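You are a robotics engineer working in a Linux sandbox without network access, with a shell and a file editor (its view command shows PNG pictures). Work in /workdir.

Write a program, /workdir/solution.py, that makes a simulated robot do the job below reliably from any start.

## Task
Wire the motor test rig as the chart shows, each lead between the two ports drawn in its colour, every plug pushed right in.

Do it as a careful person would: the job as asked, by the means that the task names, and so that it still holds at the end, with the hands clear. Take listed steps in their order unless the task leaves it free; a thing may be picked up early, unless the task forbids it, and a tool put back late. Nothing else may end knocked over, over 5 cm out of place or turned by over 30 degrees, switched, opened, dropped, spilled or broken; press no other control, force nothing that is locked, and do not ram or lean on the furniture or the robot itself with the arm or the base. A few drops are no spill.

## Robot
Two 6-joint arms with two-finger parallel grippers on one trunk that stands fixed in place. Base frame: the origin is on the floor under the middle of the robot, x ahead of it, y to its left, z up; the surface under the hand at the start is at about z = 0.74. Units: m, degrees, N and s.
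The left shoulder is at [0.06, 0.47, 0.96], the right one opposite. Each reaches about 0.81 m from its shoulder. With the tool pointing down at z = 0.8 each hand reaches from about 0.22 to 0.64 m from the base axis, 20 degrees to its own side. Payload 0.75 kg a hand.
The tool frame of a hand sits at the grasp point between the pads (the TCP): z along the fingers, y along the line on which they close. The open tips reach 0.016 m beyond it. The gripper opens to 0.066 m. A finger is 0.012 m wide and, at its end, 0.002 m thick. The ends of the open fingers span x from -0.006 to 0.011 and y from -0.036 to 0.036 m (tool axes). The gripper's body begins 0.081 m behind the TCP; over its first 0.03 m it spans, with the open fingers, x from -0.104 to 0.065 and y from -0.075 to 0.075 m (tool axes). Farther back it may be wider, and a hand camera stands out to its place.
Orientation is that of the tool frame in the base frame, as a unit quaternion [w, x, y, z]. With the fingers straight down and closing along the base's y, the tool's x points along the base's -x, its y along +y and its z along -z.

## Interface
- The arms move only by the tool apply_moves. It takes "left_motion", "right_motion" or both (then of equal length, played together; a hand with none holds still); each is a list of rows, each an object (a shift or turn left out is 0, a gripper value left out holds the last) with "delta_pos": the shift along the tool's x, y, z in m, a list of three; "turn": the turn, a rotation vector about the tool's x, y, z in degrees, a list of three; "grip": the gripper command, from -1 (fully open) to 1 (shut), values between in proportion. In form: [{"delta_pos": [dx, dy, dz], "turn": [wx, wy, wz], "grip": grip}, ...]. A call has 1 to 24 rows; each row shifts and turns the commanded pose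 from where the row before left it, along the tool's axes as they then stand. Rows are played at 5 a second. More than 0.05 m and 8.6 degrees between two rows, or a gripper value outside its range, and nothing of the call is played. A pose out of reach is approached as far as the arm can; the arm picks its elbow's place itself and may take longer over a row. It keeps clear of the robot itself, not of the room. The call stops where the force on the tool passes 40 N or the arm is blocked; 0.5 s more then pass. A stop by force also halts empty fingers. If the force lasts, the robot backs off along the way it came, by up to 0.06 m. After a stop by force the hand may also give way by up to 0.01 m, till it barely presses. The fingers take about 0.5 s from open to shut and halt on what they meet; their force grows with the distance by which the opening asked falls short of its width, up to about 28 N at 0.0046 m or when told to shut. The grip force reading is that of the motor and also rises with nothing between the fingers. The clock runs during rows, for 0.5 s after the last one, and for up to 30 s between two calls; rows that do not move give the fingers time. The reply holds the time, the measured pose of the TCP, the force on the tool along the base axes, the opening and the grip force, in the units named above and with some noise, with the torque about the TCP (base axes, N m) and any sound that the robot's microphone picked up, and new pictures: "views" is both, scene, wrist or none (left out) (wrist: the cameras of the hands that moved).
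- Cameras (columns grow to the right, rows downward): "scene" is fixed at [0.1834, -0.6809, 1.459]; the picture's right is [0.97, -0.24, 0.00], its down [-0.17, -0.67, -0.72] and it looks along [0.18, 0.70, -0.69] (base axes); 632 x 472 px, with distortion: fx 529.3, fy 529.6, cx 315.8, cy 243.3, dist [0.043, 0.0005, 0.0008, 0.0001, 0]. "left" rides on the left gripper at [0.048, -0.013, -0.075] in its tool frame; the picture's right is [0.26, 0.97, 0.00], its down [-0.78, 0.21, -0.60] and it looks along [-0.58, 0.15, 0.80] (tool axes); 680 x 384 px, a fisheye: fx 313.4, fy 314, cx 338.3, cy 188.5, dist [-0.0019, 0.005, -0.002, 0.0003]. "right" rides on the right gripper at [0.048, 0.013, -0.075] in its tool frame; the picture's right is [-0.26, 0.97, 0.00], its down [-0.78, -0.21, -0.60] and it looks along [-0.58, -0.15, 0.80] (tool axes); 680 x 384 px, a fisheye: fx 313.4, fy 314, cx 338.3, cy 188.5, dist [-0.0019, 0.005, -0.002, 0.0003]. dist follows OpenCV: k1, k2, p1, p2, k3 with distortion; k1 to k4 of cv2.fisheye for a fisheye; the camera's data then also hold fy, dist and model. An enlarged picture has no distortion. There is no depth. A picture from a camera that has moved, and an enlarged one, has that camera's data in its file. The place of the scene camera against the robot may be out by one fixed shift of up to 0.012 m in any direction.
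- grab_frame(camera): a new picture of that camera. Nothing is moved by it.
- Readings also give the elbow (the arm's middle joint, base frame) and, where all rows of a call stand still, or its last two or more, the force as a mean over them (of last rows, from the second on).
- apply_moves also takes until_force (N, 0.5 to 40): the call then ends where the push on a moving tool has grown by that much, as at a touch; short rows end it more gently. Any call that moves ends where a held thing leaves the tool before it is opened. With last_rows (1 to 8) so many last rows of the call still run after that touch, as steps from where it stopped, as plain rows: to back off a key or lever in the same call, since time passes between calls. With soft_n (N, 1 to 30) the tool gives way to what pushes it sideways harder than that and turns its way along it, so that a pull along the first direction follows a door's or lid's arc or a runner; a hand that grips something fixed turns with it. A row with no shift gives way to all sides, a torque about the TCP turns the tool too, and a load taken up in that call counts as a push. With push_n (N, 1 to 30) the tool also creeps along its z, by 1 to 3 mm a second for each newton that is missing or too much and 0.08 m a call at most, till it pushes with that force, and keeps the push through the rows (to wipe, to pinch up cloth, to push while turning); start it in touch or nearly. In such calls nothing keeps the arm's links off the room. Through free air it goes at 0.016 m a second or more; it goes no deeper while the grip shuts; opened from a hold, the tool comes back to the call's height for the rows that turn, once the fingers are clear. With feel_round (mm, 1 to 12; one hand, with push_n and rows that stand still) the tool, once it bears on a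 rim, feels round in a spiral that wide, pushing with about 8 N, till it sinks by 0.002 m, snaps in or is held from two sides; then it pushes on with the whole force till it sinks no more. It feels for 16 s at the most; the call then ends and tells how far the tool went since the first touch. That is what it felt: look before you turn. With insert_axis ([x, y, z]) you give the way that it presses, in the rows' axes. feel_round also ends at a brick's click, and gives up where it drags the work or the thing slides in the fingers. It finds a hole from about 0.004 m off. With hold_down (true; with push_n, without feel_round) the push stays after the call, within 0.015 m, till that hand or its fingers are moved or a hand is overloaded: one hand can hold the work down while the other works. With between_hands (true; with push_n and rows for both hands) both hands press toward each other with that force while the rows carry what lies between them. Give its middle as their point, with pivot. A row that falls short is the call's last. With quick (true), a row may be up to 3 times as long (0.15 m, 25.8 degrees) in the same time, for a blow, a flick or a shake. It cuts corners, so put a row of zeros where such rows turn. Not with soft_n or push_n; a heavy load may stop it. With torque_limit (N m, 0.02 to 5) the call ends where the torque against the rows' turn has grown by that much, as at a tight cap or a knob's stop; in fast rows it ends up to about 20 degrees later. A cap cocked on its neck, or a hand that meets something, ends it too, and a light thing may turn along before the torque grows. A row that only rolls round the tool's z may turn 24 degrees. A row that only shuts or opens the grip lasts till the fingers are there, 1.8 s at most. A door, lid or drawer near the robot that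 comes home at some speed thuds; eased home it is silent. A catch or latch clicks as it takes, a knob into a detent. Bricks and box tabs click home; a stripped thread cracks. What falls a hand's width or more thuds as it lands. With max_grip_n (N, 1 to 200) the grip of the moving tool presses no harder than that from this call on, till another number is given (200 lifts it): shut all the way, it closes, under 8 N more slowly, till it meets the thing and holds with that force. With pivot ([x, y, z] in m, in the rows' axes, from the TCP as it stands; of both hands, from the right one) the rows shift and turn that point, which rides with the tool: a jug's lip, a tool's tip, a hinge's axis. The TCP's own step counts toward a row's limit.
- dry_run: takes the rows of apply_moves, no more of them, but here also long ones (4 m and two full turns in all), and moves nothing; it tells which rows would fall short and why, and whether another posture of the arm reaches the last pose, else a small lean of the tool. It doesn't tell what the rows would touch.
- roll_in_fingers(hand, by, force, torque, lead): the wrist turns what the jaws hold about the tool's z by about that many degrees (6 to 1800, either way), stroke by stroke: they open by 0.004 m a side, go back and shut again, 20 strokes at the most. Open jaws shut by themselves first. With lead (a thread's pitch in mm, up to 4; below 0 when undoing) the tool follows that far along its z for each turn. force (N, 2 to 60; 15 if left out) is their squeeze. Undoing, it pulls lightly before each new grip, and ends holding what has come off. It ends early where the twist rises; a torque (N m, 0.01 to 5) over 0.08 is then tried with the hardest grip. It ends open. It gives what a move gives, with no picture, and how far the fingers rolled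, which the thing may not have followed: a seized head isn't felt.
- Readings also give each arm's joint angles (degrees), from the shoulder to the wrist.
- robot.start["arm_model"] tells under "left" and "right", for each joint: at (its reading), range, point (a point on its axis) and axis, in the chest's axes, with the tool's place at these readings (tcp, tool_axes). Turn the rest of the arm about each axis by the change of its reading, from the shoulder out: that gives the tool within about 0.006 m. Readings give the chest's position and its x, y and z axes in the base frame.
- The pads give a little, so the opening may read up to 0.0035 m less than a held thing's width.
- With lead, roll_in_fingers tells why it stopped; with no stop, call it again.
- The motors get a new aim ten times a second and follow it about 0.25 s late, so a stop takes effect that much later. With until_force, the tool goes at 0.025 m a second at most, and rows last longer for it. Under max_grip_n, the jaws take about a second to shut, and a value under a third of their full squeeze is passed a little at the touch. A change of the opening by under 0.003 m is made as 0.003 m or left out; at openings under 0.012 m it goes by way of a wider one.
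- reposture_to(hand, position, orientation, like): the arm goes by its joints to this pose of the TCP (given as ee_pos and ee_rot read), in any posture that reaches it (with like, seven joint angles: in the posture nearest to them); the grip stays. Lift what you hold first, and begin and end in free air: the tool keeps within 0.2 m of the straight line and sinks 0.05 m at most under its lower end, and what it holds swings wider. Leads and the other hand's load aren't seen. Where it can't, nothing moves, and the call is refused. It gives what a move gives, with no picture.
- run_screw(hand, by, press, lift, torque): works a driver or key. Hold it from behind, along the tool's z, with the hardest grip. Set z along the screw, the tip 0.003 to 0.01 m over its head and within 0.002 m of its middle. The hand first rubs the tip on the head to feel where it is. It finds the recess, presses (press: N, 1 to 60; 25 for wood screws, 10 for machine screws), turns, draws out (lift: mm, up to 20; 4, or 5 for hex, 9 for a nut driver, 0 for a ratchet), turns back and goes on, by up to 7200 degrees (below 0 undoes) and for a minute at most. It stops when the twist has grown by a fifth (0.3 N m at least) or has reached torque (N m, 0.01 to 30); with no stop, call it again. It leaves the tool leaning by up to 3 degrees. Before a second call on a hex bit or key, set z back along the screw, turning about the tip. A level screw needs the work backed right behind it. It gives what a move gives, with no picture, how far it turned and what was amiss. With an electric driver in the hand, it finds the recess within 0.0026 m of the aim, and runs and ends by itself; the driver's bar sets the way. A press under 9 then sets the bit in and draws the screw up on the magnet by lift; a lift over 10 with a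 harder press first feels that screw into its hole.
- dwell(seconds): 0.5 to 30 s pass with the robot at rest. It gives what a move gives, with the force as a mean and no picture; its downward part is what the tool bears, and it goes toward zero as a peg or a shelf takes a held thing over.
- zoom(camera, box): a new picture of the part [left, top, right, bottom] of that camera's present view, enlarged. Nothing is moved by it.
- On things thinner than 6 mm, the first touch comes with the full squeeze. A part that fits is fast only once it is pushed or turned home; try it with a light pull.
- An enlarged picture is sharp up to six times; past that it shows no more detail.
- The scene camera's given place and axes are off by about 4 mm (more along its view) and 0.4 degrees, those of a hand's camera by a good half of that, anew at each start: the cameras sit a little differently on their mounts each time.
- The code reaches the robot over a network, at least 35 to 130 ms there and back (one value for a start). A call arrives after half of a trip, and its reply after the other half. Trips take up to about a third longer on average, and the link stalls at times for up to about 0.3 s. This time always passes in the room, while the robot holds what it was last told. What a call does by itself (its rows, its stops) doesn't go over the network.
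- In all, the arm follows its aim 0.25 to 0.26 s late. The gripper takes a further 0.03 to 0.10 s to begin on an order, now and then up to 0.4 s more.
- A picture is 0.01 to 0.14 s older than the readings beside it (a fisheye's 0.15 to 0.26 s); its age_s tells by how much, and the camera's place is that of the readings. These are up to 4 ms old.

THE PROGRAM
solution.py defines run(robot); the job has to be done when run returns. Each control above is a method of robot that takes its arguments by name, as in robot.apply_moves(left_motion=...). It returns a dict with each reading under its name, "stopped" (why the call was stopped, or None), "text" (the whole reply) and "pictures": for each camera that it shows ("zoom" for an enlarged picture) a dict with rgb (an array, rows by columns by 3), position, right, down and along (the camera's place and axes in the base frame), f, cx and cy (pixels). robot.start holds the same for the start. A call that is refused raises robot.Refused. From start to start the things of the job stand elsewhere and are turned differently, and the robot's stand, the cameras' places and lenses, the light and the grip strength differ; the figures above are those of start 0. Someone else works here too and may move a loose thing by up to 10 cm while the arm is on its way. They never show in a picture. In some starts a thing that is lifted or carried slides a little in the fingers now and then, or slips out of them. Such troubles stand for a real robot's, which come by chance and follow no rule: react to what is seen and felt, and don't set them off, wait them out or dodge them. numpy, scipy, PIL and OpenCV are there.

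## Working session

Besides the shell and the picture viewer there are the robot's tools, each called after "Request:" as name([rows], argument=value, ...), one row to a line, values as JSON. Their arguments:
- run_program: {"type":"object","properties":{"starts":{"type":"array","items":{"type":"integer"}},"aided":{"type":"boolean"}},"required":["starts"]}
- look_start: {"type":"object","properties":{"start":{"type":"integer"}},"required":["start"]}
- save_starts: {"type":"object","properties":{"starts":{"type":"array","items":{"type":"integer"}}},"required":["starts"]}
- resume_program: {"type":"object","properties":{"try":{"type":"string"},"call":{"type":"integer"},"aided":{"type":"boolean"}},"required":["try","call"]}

Start 0 reads:
time: 0.0
left_ee_pos: [0.2686, 0.1086, 1.0728]
left_ee_rot: [-0.003, 0.001, 1.0, 0.005]
left_contact_force: [0.6, -0.1, 0.0]
left_wrist_torque: [-0.04, -0.02, 0.0]
left_finger_gap: 0.0661
left_finger_force: 0.0
left_joint angles: [60.0, 12.2, 0.0, 71.7, 0.0, 96.8, 59.8]
left_elbow: [0.1209, 0.3649, 1.241]
right_ee_pos: [0.3269, -0.1367, 0.9953]
right_ee_rot: [-0.003, -0.001, 1.0, -0.004]
right_contact_force: [0.4, -0.3, -0.5]
right_wrist_torque: [-0.02, 0.01, 0.0]
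right_finger_gap: 0.0661
right_finger_force: 0.1
right_joint angles: [51.4, 14.3, 0.0, 83.5, -0.1, 82.8, 51.2]
right_elbow: [0.142, -0.3672, 1.2361]
chest position: [-0.0, -0.0001, 0.9598]
chest axes: [[1.0, 0.0, 0.0], [0.0, 1.0, 0.0], [0.0, 0.0, 1.0]]
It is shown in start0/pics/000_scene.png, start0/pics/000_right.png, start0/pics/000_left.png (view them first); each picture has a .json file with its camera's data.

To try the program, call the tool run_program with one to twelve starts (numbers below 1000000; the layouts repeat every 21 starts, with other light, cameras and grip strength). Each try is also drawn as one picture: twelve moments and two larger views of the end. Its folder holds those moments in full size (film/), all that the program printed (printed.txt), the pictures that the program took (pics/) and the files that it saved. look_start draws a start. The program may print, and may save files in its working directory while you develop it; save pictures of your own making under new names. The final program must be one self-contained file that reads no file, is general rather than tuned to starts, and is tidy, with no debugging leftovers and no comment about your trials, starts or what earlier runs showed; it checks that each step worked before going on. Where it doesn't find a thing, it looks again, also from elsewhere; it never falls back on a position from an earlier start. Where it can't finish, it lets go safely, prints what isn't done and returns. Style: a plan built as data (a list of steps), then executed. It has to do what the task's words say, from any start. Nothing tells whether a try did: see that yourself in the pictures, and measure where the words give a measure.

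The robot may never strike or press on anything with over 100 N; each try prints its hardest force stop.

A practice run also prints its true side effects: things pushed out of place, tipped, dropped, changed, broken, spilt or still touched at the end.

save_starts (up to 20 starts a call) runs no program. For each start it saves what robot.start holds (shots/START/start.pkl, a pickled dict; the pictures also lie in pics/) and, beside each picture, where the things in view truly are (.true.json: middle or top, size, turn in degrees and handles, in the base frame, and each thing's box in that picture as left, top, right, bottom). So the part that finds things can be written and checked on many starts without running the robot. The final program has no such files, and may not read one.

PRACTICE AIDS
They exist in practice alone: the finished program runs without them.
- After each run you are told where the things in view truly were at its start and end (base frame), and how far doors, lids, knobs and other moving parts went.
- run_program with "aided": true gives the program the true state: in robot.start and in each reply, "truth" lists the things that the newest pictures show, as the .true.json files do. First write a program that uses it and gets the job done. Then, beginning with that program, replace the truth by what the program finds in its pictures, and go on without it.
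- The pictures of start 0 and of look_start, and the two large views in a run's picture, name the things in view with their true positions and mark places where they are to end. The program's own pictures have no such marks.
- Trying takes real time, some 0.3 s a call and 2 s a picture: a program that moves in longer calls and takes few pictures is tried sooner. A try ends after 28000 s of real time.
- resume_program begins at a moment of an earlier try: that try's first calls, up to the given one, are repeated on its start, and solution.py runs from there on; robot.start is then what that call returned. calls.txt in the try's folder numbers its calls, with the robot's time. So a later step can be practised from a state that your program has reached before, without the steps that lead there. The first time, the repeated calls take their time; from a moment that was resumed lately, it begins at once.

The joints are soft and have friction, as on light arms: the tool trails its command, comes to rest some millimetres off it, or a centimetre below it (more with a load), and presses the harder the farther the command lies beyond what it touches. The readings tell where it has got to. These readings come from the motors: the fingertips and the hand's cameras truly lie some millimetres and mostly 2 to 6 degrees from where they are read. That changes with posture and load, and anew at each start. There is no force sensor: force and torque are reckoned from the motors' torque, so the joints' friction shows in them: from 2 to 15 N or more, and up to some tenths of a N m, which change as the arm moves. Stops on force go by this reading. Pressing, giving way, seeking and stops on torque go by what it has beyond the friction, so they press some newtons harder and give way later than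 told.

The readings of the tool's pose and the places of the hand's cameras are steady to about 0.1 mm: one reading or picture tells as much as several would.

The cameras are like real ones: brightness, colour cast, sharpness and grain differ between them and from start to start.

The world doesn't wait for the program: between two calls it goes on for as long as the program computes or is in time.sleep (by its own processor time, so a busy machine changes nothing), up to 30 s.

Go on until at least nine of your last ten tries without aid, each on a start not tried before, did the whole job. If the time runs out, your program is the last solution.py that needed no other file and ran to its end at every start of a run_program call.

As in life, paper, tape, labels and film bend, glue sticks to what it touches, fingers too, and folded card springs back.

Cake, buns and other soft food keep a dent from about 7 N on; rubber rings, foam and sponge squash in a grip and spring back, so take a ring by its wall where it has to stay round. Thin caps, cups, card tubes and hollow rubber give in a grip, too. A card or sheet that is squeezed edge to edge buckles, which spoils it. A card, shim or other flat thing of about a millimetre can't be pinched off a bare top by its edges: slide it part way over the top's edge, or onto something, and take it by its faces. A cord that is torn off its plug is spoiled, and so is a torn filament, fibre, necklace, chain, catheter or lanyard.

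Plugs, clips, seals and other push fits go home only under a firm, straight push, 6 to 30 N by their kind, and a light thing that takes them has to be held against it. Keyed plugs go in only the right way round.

```bash
cd /workdir; ls -laR . | head -50; cat start0/pics/*.json; nproc; free -g; python3 -V; pip list 2>/dev/null
```

```text
.:
total 16
drwxr-xr-x  4 agent agent 4096 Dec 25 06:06 .
drwxr-xr-x 22 root  root  4096 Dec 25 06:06 ..
drwxr-xr-x  2 agent agent 4096 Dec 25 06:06 pics
drwxr-xr-x  3 agent agent 4096 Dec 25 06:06 start0

./pics:
total 8
drwxr-xr-x 2 agent agent 4096 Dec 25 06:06 .
drwxr-xr-x 4 agent agent 4096 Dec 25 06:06 ..

./start0:
total 12
drwxr-xr-x 3 agent agent 4096 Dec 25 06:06 .
drwxr-xr-x 4 agent agent 4096 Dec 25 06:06 ..
drwxr-xr-x 2 agent agent 4096 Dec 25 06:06 pics

./start0/pics:
total 1200
drwxr-xr-x 2 agent agent   4096 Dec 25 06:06 .
drwxr-xr-x 3 agent agent   4096 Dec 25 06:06 ..
-rw-r--r-- 1 agent agent    272 Jan  1  1970 000_left.json
-rw-r--r-- 1 agent agent 363625 Jan  1  1970 000_left.png
-rw-r--r-- 1 agent agent    273 Jan  1  1970 000_right.json
-rw-r--r-- 1 agent agent 373787 Jan  1  1970 000_right.png
-rw-r--r-- 1 agent agent    272 Jan  1  1970 000_scene.json
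-rw-r--r-- 1 agent agent 463379 Jan  1  1970 000_scene.png
{"position": [0.2215, 0.0955, 1.1476], "right": [-0.255, 0.9668, 0.0115], "down": [0.7793, 0.1984, 0.5944], "along": [0.5725, 0.1605, -0.8041], "f": 313.4, "cx": 338.3, "cy": 188.5, "fy": 314.0, "dist": [-0.0019, 0.005, -0.002, 0.0003], "model": "fisheye", "age_s": 0.238}{"position": [0.2782, -0.1238, 1.0704], "right": [0.2541, 0.9671, -0.01], "down": [0.7795, -0.1986, 0.594], "along": [0.5726, -0.1588, -0.8044], "f": 313.4, "cx": 338.3, "cy": 188.5, "fy": 314.0, "dist": [-0.0019, 0.005, -0.002, 0.0003], "model": "fisheye", "age_s": 0.237}{"position": [0.1834, -0.6809, 1.459], "right": [0.9702, -0.2424, 0.0], "down": [-0.167, -0.6686, -0.7246], "along": [0.1756, 0.703, -0.6892], "f": 529.3, "cx": 315.8, "cy": 243.3, "fy": 529.6, "dist": [0.043, 0.0005, 0.0008, 0.0001, 0], "model": "radial", "age_s": 0.128}2
               total        used        free      shared  buff/cache   available
Mem:               3           0           3           0           0           3
Swap:              0           0           0
Python 3.13.15
```

View /workdir/start0/pics/000_scene.png

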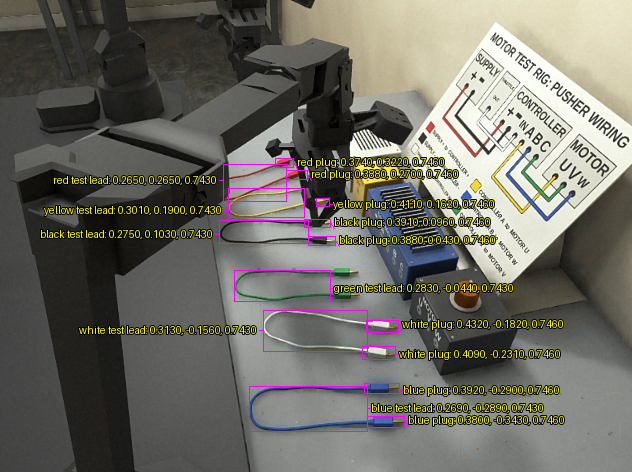

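View /workdir/start0/pics/000_right.png

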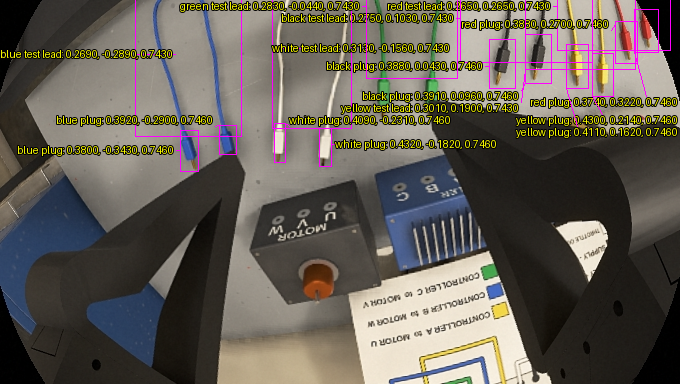

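View /workdir/start0/pics/000_left.png

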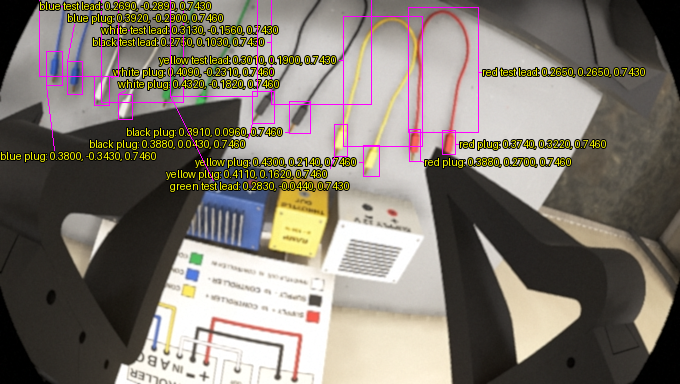

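Request:
save_starts(starts=[0,1,2,3,4,5,6,7,8,9,10,11,12,13,14,15,16,17,18,19])

```text
shots/0: start.pkl, pics/000_scene.true.json, pics/000_right.true.json, pics/000_left.true.json
shots/1: start.pkl, pics/000_scene.true.json, pics/000_right.true.json, pics/000_left.true.json
shots/2: start.pkl, pics/000_scene.true.json, pics/000_right.true.json, pics/000_left.true.json
shots/3: start.pkl, pics/000_scene.true.json, pics/000_right.true.json, pics/000_left.true.json
shots/4: start.pkl, pics/000_scene.true.json, pics/000_right.true.json, pics/000_left.true.json
shots/5: start.pkl, pics/000_scene.true.json, pics/000_right.true.json, pics/000_left.true.json
shots/6: start.pkl, pics/000_scene.true.json, pics/000_right.true.json, pics/000_left.true.json
shots/7: start.pkl, pics/000_scene.true.json, pics/000_right.true.json, pics/000_left.true.json
shots/8: start.pkl, pics/000_scene.true.json, pics/000_right.true.json, pics/000_left.true.json
shots/9: start.pkl, pics/000_scene.true.json, pics/000_right.true.json, pics/000_left.true.json
shots/10: start.pkl, pics/000_scene.true.json, pics/000_right.true.json, pics/000_left.true.json
shots/11: start.pkl, pics/000_scene.true.json, pics/000_right.true.json, pics/000_left.true.json
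shots/12: start.pkl, pics/000_scene.true.json, pics/000_right.true.json, pics/000_left.true.json
shots/13: start.pkl, pics/000_scene.true.json, pics/000_right.true.json, pics/000_left.true.json
shots/14: start.pkl, pics/000_scene.true.json, pics/000_right.true.json, pics/000_left.true.json
shots/15: start.pkl, pics/000_scene.true.json, pics/000_right.true.json, pics/000_left.true.json
shots/16: start.pkl, pics/000_scene.true.json, pics/000_right.true.json, pics/000_left.true.json
shots/17: start.pkl, pics/000_scene.true.json, pics/000_right.true.json, pics/000_left.true.json
shots/18: start.pkl, pics/000_scene.true.json, pics/000_right.true.json, pics/000_left.true.json
shots/19: start.pkl, pics/000_scene.true.json, pics/000_right.true.json, pics/000_left.true.json
```

Request:
look_start(start=1)

```text
time: 0.0
left_ee_pos: [0.3014, 0.1868, 1.1202]
left_ee_rot: [-0.002, 0.001, 1.0, 0.004]
left_contact_force: [-0.1, -0.2, -0.1]
left_wrist_torque: [0.0, -0.01, 0.01]
left_finger_gap: 0.066
left_finger_force: 0.0
left_joint angles: [49.6, 4.1, 0.0, 73.3, -0.1, 103.2, 49.5]
left_elbow: [0.113, 0.4079, 1.2551]
right_ee_pos: [0.3519, -0.0379, 0.9936]
right_ee_rot: [-0.003, -0.002, 1.0, -0.005]
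right_contact_force: [0.6, -0.1, -0.2]
right_wrist_torque: [0.0, 0.0, -0.01]
right_finger_gap: 0.066
right_finger_force: 0.1
right_joint angles: [56.0, 36.2, 0.0, 48.8, 0.0, 95.7, 55.7]
right_elbow: [0.1861, -0.2829, 1.167]
chest position: [-0.0, -0.0, 0.96]
chest axes: [[1.0, -0.0004, 0.0], [0.0004, 1.0, 0.0], [0.0, 0.0, 1.0]]
pictures: runs/002_start1/pics/000_scene.png, runs/002_start1/pics/000_right.png, runs/002_start1/pics/000_left.png
```

```bash
cd /workdir; ls shots/0 shots/0/pics; for f in shots/0/pics/*.true.json; do echo $f; cat $f; echo; done; python3 -c "
import pickle
d=pickle.load(open('shots/0/start.pkl','rb'))
for k,v in d.items():
    if k=='pictures':
        for c,p in v.items(): print(c,{a:(b.shape if a=='rgb' else b) for a,b in p.items()})
    else: print(k,repr(v))
"; python3 -c "import cv2,scipy,numpy,PIL;print(cv2.__version__,scipy.__version__,numpy.__version__,PIL.__version__)"; python3 -c "import matplotlib"; python3 -c "import sklearn"; python3 -c "import torch"; which gcc g++; fc-list | head
```

```text
shots/0:
pics
start.pkl

shots/0/pics:
000_left.json
000_left.png
000_left.true.json
000_right.json
000_right.png
000_right.true.json
000_scene.json
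000_scene.png
000_scene.true.json
shots/0/pics/000_left.true.json
{"time_s": 0.0, "things": [{"name": "red test lead", "centre": [0.265, 0.265, 0.743], "corners": [[0.204, 0.226, 0.742], [0.361, 0.262, 0.746], [0.346, 0.314, 0.746], [0.195, 0.266, 0.742]], "top_z": 0.746, "box": [408, 7, 478, 132]}, {"name": "red plug", "centre": [0.374, 0.322, 0.746], "size": [0.012, 0.012, 0.044], "yaw": -74.0, "tilt": 90, "foot_top_z": [0.74, 0.752], "box": [442, 130, 455, 154]}, {"name": "red plug", "centre": [0.388, 0.27, 0.746], "size": [0.012, 0.012, 0.044], "yaw": -75.0, "tilt": 90, "foot_top_z": [0.74, 0.752], "box": [409, 129, 420, 161]}, {"name": "black test lead", "centre": [0.275, 0.103, 0.743], "corners": [[0.361, 0.054, 0.746], [0.364, 0.104, 0.746], [0.213, 0.141, 0.742], [0.201, 0.099, 0.742]], "top_z": 0.746, "box": [271, -18, 371, 104]}, {"name": "black plug", "centre": [0.391, 0.096, 0.746], "size": [0.012, 0.012, 0.044], "yaw": -107.0, "tilt": 90, "foot_top_z": [0.74, 0.752], "box": [289, 101, 310, 133]}, {"name": "black plug", "centre": [0.388, 0.043, 0.746], "size": [0.012, 0.012, 0.044], "yaw": -112.0, "tilt": 90, "foot_top_z": [0.74, 0.752], "box": [252, 91, 274, 123]}, {"name": "white test lead", "centre": [0.313, -0.156, 0.743], "corners": [[0.384, -0.219, 0.746], [0.407, -0.17, 0.746], [0.26, -0.107, 0.742], [0.239, -0.142, 0.742]], "top_z": 0.746, "box": [101, -23, 183, 102]}, {"name": "white plug", "centre": [0.432, -0.182, 0.746], "size": [0.012, 0.012, 0.042], "yaw": -115.0, "tilt": 90, "foot_top_z": [0.74, 0.752], "box": [118, 94, 132, 119]}, {"name": "white plug", "centre": [0.409, -0.231, 0.746], "size": [0.012, 0.012, 0.042], "yaw": -115.0, "tilt": 90, "foot_top_z": [0.74, 0.752], "box": [94, 76, 109, 105]}, {"name": "yellow test lead", "centre": [0.301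, 0.19, 0.743], "corners": [[0.382, 0.161, 0.746], [0.401, 0.214, 0.746], [0.237, 0.213, 0.742], [0.228, 0.172, 0.742]], "top_z": 0.746, "box": [343, 16, 422, 146]}, {"name": "yellow plug", "centre": [0.43, 0.214, 0.746], "size": [0.012, 0.012, 0.044], "yaw": -90.0, "tilt": 90, "foot_top_z": [0.74, 0.752], "box": [363, 145, 379, 176]}, {"name": "yellow plug", "centre": [0.411, 0.162, 0.746], "size": [0.012, 0.012, 0.044], "yaw": -89.0, "tilt": 90, "foot_top_z": [0.74, 0.752], "box": [334, 124, 347, 156]}, {"name": "blue test lead", "centre": [0.269, -0.289, 0.743], "corners": [[0.352, -0.336, 0.746], [0.364, -0.284, 0.746], [0.203, -0.254, 0.742], [0.195, -0.296, 0.742]], "top_z": 0.746, "box": [39, -59, 118, 76]}, {"name": "blue plug", "centre": [0.392, -0.29, 0.746], "size": [0.012, 0.012, 0.044], "yaw": -103.0, "tilt": 90, "foot_top_z": [0.74, 0.752], "box": [67, 61, 82, 94]}, {"name": "blue plug", "centre": [0.38, -0.343, 0.746], "size": [0.012, 0.012, 0.044], "yaw": -103.0, "tilt": 90, "foot_top_z": [0.74, 0.752], "box": [46, 51, 62, 85]}, {"name": "green test lead", "centre": [0.283, -0.044, 0.743], "corners": [[0.364, -0.093, 0.746], [0.378, -0.041, 0.746], [0.222, -0.005, 0.742], [0.207, -0.044, 0.742]], "top_z": 0.746, "box": [170, -37, 257, 96]}]}
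shots/0/pics/000_right.true.json
{"time_s": 0.0, "things": [{"name": "red test lead", "centre": [0.265, 0.265, 0.743], "corners": [[0.204, 0.226, 0.742], [0.361, 0.262, 0.746], [0.346, 0.314, 0.746], [0.195, 0.266, 0.742]], "top_z": 0.746, "box": [557, -118, 670, 50]}, {"name": "red plug", "centre": [0.374, 0.322, 0.746], "size": [0.012, 0.012, 0.044], "yaw": -74.0, "tilt": 90, "foot_top_z": [0.74, 0.752], "box": [634, 9, 658, 52]}, {"name": "red plug", "centre": [0.388, 0.27, 0.746], "size": [0.012, 0.012, 0.044], "yaw": -75.0, "tilt": 90, "foot_top_z": [0.74, 0.752], "box": [615, 21, 637, 63]}, {"name": "black test lead", "centre": [0.275, 0.103, 0.743], "corners": [[0.361, 0.054, 0.746], [0.364, 0.104, 0.746], [0.213, 0.141, 0.742], [0.201, 0.099, 0.742]], "top_z": 0.746, "box": [460, -117, 592, 62]}, {"name": "black plug", "centre": [0.391, 0.096, 0.746], "size": [0.012, 0.012, 0.044], "yaw": -107.0, "tilt": 90, "foot_top_z": [0.74, 0.752], "box": [525, 34, 551, 83]}, {"name": "black plug", "centre": [0.388, 0.043, 0.746], "size": [0.012, 0.012, 0.044], "yaw": -112.0, "tilt": 90, "foot_top_z": [0.74, 0.752], "box": [489, 39, 515, 88]}, {"name": "white test lead", "centre": [0.313, -0.156, 0.743], "corners": [[0.384, -0.219, 0.746], [0.407, -0.17, 0.746], [0.26, -0.107, 0.742], [0.239, -0.142, 0.742]], "top_z": 0.746, "box": [272, -31, 351, 128]}, {"name": "white plug", "centre": [0.432, -0.182, 0.746], "size": [0.012, 0.012, 0.042], "yaw": -115.0, "tilt": 90, "foot_top_z": [0.74, 0.752], "box": [319, 128, 331, 166]}, {"name": "white plug", "centre": [0.409, -0.231, 0.746], "size": [0.012, 0.012, 0.042], "yaw": -115.0, "tilt": 90, "foot_top_z": [0.74, 0.752], "box": [274, 123, 285, 162]}, {"name": "yellow test lead", "centre": [0.301, 0.19, 0.743], "corners": [[0.382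, 0.161, 0.746], [0.401, 0.214, 0.746], [0.237, 0.213, 0.742], [0.228, 0.172, 0.742]], "top_z": 0.746, "box": [525, -96, 635, 69]}, {"name": "yellow plug", "centre": [0.43, 0.214, 0.746], "size": [0.012, 0.012, 0.044], "yaw": -90.0, "tilt": 90, "foot_top_z": [0.74, 0.752], "box": [592, 53, 613, 96]}, {"name": "yellow plug", "centre": [0.411, 0.162, 0.746], "size": [0.012, 0.012, 0.044], "yaw": -89.0, "tilt": 90, "foot_top_z": [0.74, 0.752], "box": [566, 44, 588, 88]}, {"name": "blue test lead", "centre": [0.269, -0.289, 0.743], "corners": [[0.352, -0.336, 0.746], [0.364, -0.284, 0.746], [0.203, -0.254, 0.742], [0.195, -0.296, 0.742]], "top_z": 0.746, "box": [135, -25, 241, 136]}, {"name": "blue plug", "centre": [0.392, -0.29, 0.746], "size": [0.012, 0.012, 0.044], "yaw": -103.0, "tilt": 90, "foot_top_z": [0.74, 0.752], "box": [219, 125, 236, 154]}, {"name": "blue plug", "centre": [0.38, -0.343, 0.746], "size": [0.012, 0.012, 0.044], "yaw": -103.0, "tilt": 90, "foot_top_z": [0.74, 0.752], "box": [180, 130, 198, 171]}, {"name": "green test lead", "centre": [0.283, -0.044, 0.743], "corners": [[0.364, -0.093, 0.746], [0.378, -0.041, 0.746], [0.222, -0.005, 0.742], [0.207, -0.044, 0.742]], "top_z": 0.746, "box": [366, -87, 457, 78]}]}
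shots/0/pics/000_scene.true.json
{"time_s": 0.0, "things": [{"name": "red test lead", "centre": [0.265, 0.265, 0.743], "corners": [[0.204, 0.226, 0.742], [0.361, 0.262, 0.746], [0.346, 0.314, 0.746], [0.195, 0.266, 0.742]], "top_z": 0.746, "box": [223, 164, 286, 201]}, {"name": "red plug", "centre": [0.374, 0.322, 0.746], "size": [0.012, 0.012, 0.044], "yaw": -74.0, "tilt": 90, "foot_top_z": [0.74, 0.752], "box": [275, 158, 293, 167]}, {"name": "red plug", "centre": [0.388, 0.27, 0.746], "size": [0.012, 0.012, 0.044], "yaw": -75.0, "tilt": 90, "foot_top_z": [0.74, 0.752], "box": [286, 170, 307, 179]}, {"name": "black test lead", "centre": [0.275, 0.103, 0.743], "corners": [[0.361, 0.054, 0.746], [0.364, 0.104, 0.746], [0.213, 0.141, 0.742], [0.201, 0.099, 0.742]], "top_z": 0.746, "box": [219, 220, 308, 243]}, {"name": "black plug", "centre": [0.391, 0.096, 0.746], "size": [0.012, 0.012, 0.044], "yaw": -107.0, "tilt": 90, "foot_top_z": [0.74, 0.752], "box": [304, 219, 330, 227]}, {"name": "black plug", "centre": [0.388, 0.043, 0.746], "size": [0.012, 0.012, 0.044], "yaw": -112.0, "tilt": 90, "foot_top_z": [0.74, 0.752], "box": [308, 236, 335, 245]}, {"name": "white test lead", "centre": [0.313, -0.156, 0.743], "corners": [[0.384, -0.219, 0.746], [0.407, -0.17, 0.746], [0.26, -0.107, 0.742], [0.239, -0.142, 0.742]], "top_z": 0.746, "box": [263, 310, 367, 351]}, {"name": "white plug", "centre": [0.432, -0.182, 0.746], "size": [0.012, 0.012, 0.042], "yaw": -115.0, "tilt": 90, "foot_top_z": [0.74, 0.752], "box": [366, 320, 398, 332]}, {"name": "white plug", "centre": [0.409, -0.231, 0.746], "size": [0.012, 0.012, 0.042], "yaw": -115.0, "tilt": 90, "foot_top_z": [0.74, 0.752], "box": [362, 346, 395, 359]}, {"name": "yellow test lead", "centre": [0.301, 0.19, 0.743], "corners":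 [[0.382, 0.161, 0.746], [0.401, 0.214, 0.746], [0.237, 0.213, 0.742], [0.228, 0.172, 0.742]], "top_z": 0.746, "box": [228, 188, 304, 217]}, {"name": "yellow plug", "centre": [0.43, 0.214, 0.746], "size": [0.012, 0.012, 0.044], "yaw": -90.0, "tilt": 90, "foot_top_z": [0.74, 0.752]}, {"name": "yellow plug", "centre": [0.411, 0.162, 0.746], "size": [0.012, 0.012, 0.044], "yaw": -89.0, "tilt": 90, "foot_top_z": [0.74, 0.752], "box": [316, 198, 329, 206]}, {"name": "blue test lead", "centre": [0.269, -0.289, 0.743], "corners": [[0.352, -0.336, 0.746], [0.364, -0.284, 0.746], [0.203, -0.254, 0.742], [0.195, -0.296, 0.742]], "top_z": 0.746, "box": [249, 386, 367, 431]}, {"name": "blue plug", "centre": [0.392, -0.29, 0.746], "size": [0.012, 0.012, 0.044], "yaw": -103.0, "tilt": 90, "foot_top_z": [0.74, 0.752], "box": [364, 383, 399, 393]}, {"name": "blue plug", "centre": [0.38, -0.343, 0.746], "size": [0.012, 0.012, 0.044], "yaw": -103.0, "tilt": 90, "foot_top_z": [0.74, 0.752], "box": [367, 416, 404, 427]}, {"name": "green test lead", "centre": [0.283, -0.044, 0.743], "corners": [[0.364, -0.093, 0.746], [0.378, -0.041, 0.746], [0.222, -0.005, 0.742], [0.207, -0.044, 0.742]], "top_z": 0.746, "box": [234, 270, 330, 301]}]}
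stopped None
text 'time: 0.0\nleft_ee_pos: [0.2686, 0.1086, 1.0728]\nleft_ee_rot: [-0.003, 0.001, 1.0, 0.005]\nleft_contact_force: [0.6, -0.1, 0.0]\nleft_wrist_torque: [-0.04, -0.02, 0.0]\nleft_finger_gap: 0.0661\nleft_finger_force: 0.0\nleft_joint angles: [60.0, 12.2, 0.0, 71.7, 0.0, 96.8, 59.8]\nleft_elbow: [0.1209, 0.3649, 1.241]\nright_ee_pos: [0.3269, -0.1367, 0.9953]\nright_ee_rot: [-0.003, -0.001, 1.0, -0.004]\nright_contact_force: [0.4, -0.3, -0.5]\nright_wrist_torque: [-0.02, 0.01, 0.0]\nright_finger_gap: 0.0661\nright_finger_force: 0.1\nright_joint angles: [51.4, 14.3, 0.0, 83.5, -0.1, 82.8, 51.2]\nright_elbow: [0.142, -0.3672, 1.2361]\nchest position: [-0.0, -0.0001, 0.9598]\nchest axes: [[1.0, 0.0, 0.0], [0.0, 1.0, 0.0], [0.0, 0.0, 1.0]]'
time 0.0
left_ee_pos [0.2686, 0.1086, 1.0728]
left_ee_rot [-0.003, 0.001, 1.0, 0.005]
left_contact_force [0.6, -0.1, 0.0]
left_wrist_torque [-0.04, -0.02, 0.0]
left_finger_gap 0.0661
left_finger_force 0.0
left_joint angles [60.0, 12.2, 0.0, 71.7, 0.0, 96.8, 59.8]
left_elbow [0.1209, 0.3649, 1.241]
right_ee_pos [0.3269, -0.1367, 0.9953]
right_ee_rot [-0.003, -0.001, 1.0, -0.004]
right_contact_force [0.4, -0.3, -0.5]
right_wrist_torque [-0.02, 0.01, 0.0]
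right_finger_gap 0.0661
right_finger_force 0.1
right_joint angles [51.4, 14.3, 0.0, 83.5, -0.1, 82.8, 51.2]
right_elbow [0.142, -0.3672, 1.2361]
chest position [-0.0, -0.0001, 0.9598]
chest axes [[1.0, 0.0, 0.0], [0.0, 1.0, 0.0], [0.0, 0.0, 1.0]]
scene {'position': array([ 0.1834, -0.6809,  1.459 ]), 'right': array([ 0.9702, -0.2424,  0.    ]), 'down': array([-0.167 , -0.6686, -0.7246]), 'along': array([ 0.1756,  0.703 , -0.6892]), 'f': 529.3, 'cx': 315.8, 'cy': 243.3, 'fy': 529.6, 'dist': array([0.043 , 0.0005, 0.0008, 0.0001, 0.    ]), 'model': 'radial', 'age_s': 0.128, 'rgb': (472, 632, 3)}
right {'position': array([ 0.2782, -0.1238,  1.0704]), 'right': array([ 0.2541,  0.9671, -0.01  ]), 'down': array([ 0.7795, -0.1986,  0.594 ]), 'along': array([ 0.5726, -0.1588, -0.8044]), 'f': 313.4, 'cx': 338.3, 'cy': 188.5, 'fy': 314.0, 'dist': array([-0.0019,  0.005 , -0.002 ,  0.0003]), 'model': 'fisheye', 'age_s': 0.237, 'rgb': (384, 680, 3)}
left {'position': array([0.2215, 0.0955, 1.1476]), 'right': array([-0.255 ,  0.9668,  0.0115]), 'down': array([0.7793, 0.1984, 0.5944]), 'along': array([ 0.5725,  0.1605, -0.8041]), 'f': 313.4, 'cx': 338.3, 'cy': 188.5, 'fy': 314.0, 'dist': array([-0.0019,  0.005 , -0.002 ,  0.0003]), 'model': 'fisheye', 'age_s': 0.238, 'rgb': (384, 680, 3)}
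arm_model {'left': {'at': [59.98, 12.18, 0.0, 71.72, 0.03, 96.77, 59.84], 'range': [[-175.0, 175.0], [-104.0, 70.0], [0.0, 0.0], [2.0, 178.0], [-175.0, 175.0], [-105.0, 126.0], [-175.0, 175.0]], 'point': [[0.06, 0.47, -0.0481], [0.06, 0.47, 0.0], [0.06, 0.47, 0.0], [0.1208, 0.3648, 0.2807], [0.2203, 0.1926, 0.3019], [0.2701, 0.1065, 0.3125], [0.2694, 0.1076, 0.2078]], 'axis': [[0.0, 0.0, -1.0], [0.8658, 0.5004, 0.0], [0.0, 0.0, 0.0], [0.8658, 0.5004, 0.0], [-0.4975, 0.8609, -0.1062], [0.8658, 0.5003, -0.0005], [0.0063, -0.0099, 0.9999]], 'slides': [False, False, False, False, False, False, False], 'tcp': [0.2689, 0.1085, 0.1128], 'tool_axes': [[-1.0, 0.0016, 0.0055], [0.0017, 0.9999, 0.0099], [-0.0055, 0.0099, -0.9999]]}, 'right': {'at': [51.36, 14.32, 0.0, 83.52, -0.07, 82.81, 51.25], 'range': [[-175.0, 175.0], [-104.0, 70.0], [0.0, 0.0], [2.0, 178.0], [-175.0, 175.0], [-105.0, 126.0], [-175.0, 175.0]], 'point': [[0.06, -0.47, -0.048], [0.06, -0.47, 0.0], [0.06, -0.47, 0.0], [0.1424, -0.367, 0.2759], [0.2661, -0.2122, 0.2487], [0.328, -0.1349, 0.235], [0.3273, -0.1358, 0.1303]], 'axis': [[0.0, 0.0, 1.0], [-0.781, 0.6245, 0.0], [0.0, 0.0, 0.0], [-0.781, 0.6245, 0.0], [0.6187, 0.7737, -0.1364], [-0.7811, 0.6244, -0.0012], [-0.0061, -0.0095, -0.9999]], 'slides': [False, False, False, False, False, False, False], 'tcp': [0.3268, -0.1367, 0.0353], 'tool_axes': [[-1.0, -0.0012, 0.0053], [-0.0012, 1.0, -0.0095], [-0.0053, -0.0095, -0.9999]]}}
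4.12.0 1.16.1 2.3.5 12.3.0Traceback (most recent call last):
  File "<string>", line 1, in <module>
    import matplotlib
ModuleNotFoundError: No module named 'matplotlib'
Traceback (most recent call last):
  File "<string>", line 1, in <module>
    import sklearn
ModuleNotFoundError: No module named 'sklearn'
Traceback (most recent call last):
  File "<string>", line 1, in <module>
    import torch
ModuleNotFoundError: No module named 'torch'
which: no gcc in (/usr/local/sbin:/usr/local/bin:/usr/sbin:/usr/bin:/sbin:/bin)
which: no g++ in (/usr/local/sbin:/usr/local/bin:/usr/sbin:/usr/bin:/sbin:/bin)
bash: fc-list: command not found
```

View /workdir/runs/002_start1/pics/000_scene.png

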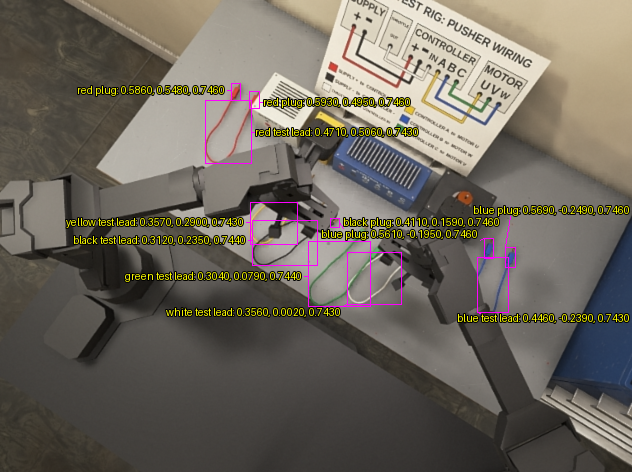

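```bash
cd /workdir; mkdir -p v; cat > mont.py <<'E'
import pickle,numpy as np,cv2
def load(s): return pickle.load(open(f'shots/{s}/start.pkl','rb'))
for k in range(0,20,6):
    ims=[]
    for s in range(k,k+6):
        try: d=load(s)
        except: ims.append(np.zeros((472,632,3),np.uint8)); continue
        im=d['pictures']['scene']['rgb'][:,:,::-1].copy()
        print(s,im.shape,d['pictures']['scene']['position'],d['pictures']['scene']['f'],d['pictures']['left']['rgb'].shape,d['pictures']['left']['f'],d['pictures']['right']['f'],d['chest position'],d['left_ee_pos'],d['right_ee_pos'], d['arm_model']['left']['point'][1])
        im=cv2.resize(im,(632,472))
        cv2.putText(im,str(s),(5,25),0,1,(0,0,255),2)
        ims.append(im)
    cv2.imwrite(f'v/m{k}.png',np.vstack([np.hstack(ims[:3]),np.hstack(ims[3:])]))
E
python3 mont.py
```

```text
0 (472, 632, 3) [ 0.1834 -0.6809  1.459 ] 529.3 (384, 680, 3) 313.4 313.4 [-0.0, -0.0001, 0.9598] [0.2686, 0.1086, 1.0728] [0.3269, -0.1367, 0.9953] [0.06, 0.47, 0.0]
1 (472, 632, 3) [0.1452 0.0459 1.8492] 467.9 (384, 680, 3) 313.4 313.4 [-0.0, -0.0, 0.96] [0.3014, 0.1868, 1.1202] [0.3519, -0.0379, 0.9936] [0.06, 0.47, 0.0]
2 (472, 632, 3) [-0.0519  0.0231  2.0773] 643.9 (384, 680, 3) 313.4 313.4 [-0.0, -0.0001, 0.96] [0.3266, 0.1362, 1.0458] [0.3723, -0.1911, 1.0224] [0.06, 0.47, 0.0]
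3 (472, 632, 3) [0.0375 0.0599 1.7308] 461.4 (384, 680, 3) 313.4 313.4 [0.0001, -0.0002, 0.96] [0.3045, 0.1805, 1.0679] [0.3439, -0.0841, 0.9937] [0.06, 0.47, 0.0]
4 (472, 632, 3) [ 0.2361 -0.1041  1.8318] 446.6 (384, 680, 3) 313.4 313.4 [-0.0002, 0.0001, 0.9599] [0.2788, 0.0807, 1.064] [0.3491, -0.2309, 1.0565] [0.06, 0.47, 0.0]
5 (472, 632, 3) [ 0.2146 -0.6772  1.3617] 536.0 (384, 680, 3) 313.4 313.4 [0.0002, 0.0, 0.9598] [0.3799, 0.261, 1.0609] [0.3447, -0.079, 0.9944] [0.06, 0.47, 0.0]
6 (472, 632, 3) [ 0.2478 -0.0197  1.8123] 419.9 (384, 680, 3) 313.4 313.4 [0.0001, 0.0001, 0.9602] [0.3337, 0.1181, 0.9946] [0.2667, -0.1151, 1.0827] [0.06, 0.47, 0.0]
7 (472, 632, 3) [0.0737 0.1069 1.7534] 515.1 (384, 680, 3) 313.4 313.4 [-0.0001, 0.0, 0.96] [0.3396, 0.2448, 1.0268] [0.3404, -0.0986, 1.0447] [0.06, 0.47, 0.0]
8 (472, 632, 3) [0.1934 0.1992 1.7966] 437.9 (384, 680, 3) 313.4 313.4 [-0.0001, 0.0001, 0.9598] [0.3647, 0.2049, 1.0214] [0.3776, -0.1788, 0.9948] [0.06, 0.47, 0.0]
9 (472, 632, 3) [-0.1269  0.019   2.0821] 643.9 (384, 680, 3) 313.4 313.4 [0.0, -0.0001, 0.96] [0.3184, 0.1557, 1.0336] [0.3277, -0.1347, 0.9954] [0.06, 0.47, 0.0]
10 (472, 632, 3) [0.2166 0.0288 1.7969] 329.9 (384, 680, 3) 313.4 313.4 [-0.0001, -0.0, 0.9599] [0.3062, 0.178, 1.0875] [0.3388, -0.1017, 1.0324] [0.06, 0.47, 0.0]
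11 (472, 632, 3) [0.0427 0.1242 1.7368] 487.0 (384, 680, 3) 313.4 313.4 [0.0, -0.0001, 0.9598] [0.3392, 0.2452, 1.0946] [0.352, -0.0327, 0.9935] [0.06, 0.47, 0.0]
12 (472, 632, 3) [-0.0735 -0.2623  2.0631] 643.9 (384, 680, 3) 313.4 313.4 [0.0001, -0.0, 0.9599] [0.3195, 0.153, 1.0445] [0.3236, -0.1431, 0.9954] [0.06, 0.47, 0.0]
13 (472, 632, 3) [ 0.167  -0.6166  1.3688] 554.5 (384, 680, 3) 313.4 313.4 [-0.0, 0.0, 0.96] [0.3337, 0.2525, 1.0289] [0.2832, -0.0609, 1.0635] [0.06, 0.47, 0.0]
14 (472, 632, 3) [0.0352 0.0544 2.1581] 643.9 (384, 680, 3) 313.4 313.4 [0.0002, 0.0001, 0.9598] [0.3112, 0.1692, 1.054] [0.3393, -0.0995, 0.9941] [0.06, 0.47, 0.0]
15 (472, 632, 3) [0.2453 0.2303 1.7866] 400.7 (384, 680, 3) 313.4 313.4 [0.0001, -0.0001, 0.96] [0.3548, 0.2218, 1.0472] [0.2748, -0.0929, 1.0788] [0.06, 0.47, 0.0]
16 (472, 632, 3) [0.2138 0.2141 1.7535] 438.3 (384, 680, 3) 313.4 313.4 [-0.0, -0.0001, 0.96] [0.2663, 0.1151, 1.0701] [0.3687, -0.1986, 1.0204] [0.06, 0.47, 0.0]
17 (472, 632, 3) [-0.0522 -0.1328  2.0584] 636.8 (384, 680, 3) 313.4 313.4 [0.0003, -0.0, 0.9599] [0.3335, 0.1183, 1.0504] [0.3402, -0.0974, 0.9939] [0.06, 0.47, 0.0]
18 (472, 632, 3) [0.0877 0.1523 1.7817] 446.3 (384, 680, 3) 313.4 313.4 [-0.0, -0.0001, 0.9601] [0.3327, 0.1212, 0.9948] [0.3562, -0.2201, 1.0368] [0.06, 0.47, 0.0]
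19 (472, 632, 3) [-0.0962  0.0884  2.0732] 643.9 (384, 680, 3) 313.4 313.4 [0.0, 0.0001, 0.96] [0.3315, 0.1265, 0.9944] [0.3219, -0.1464, 1.0448] [0.06, 0.47, 0.0]
```

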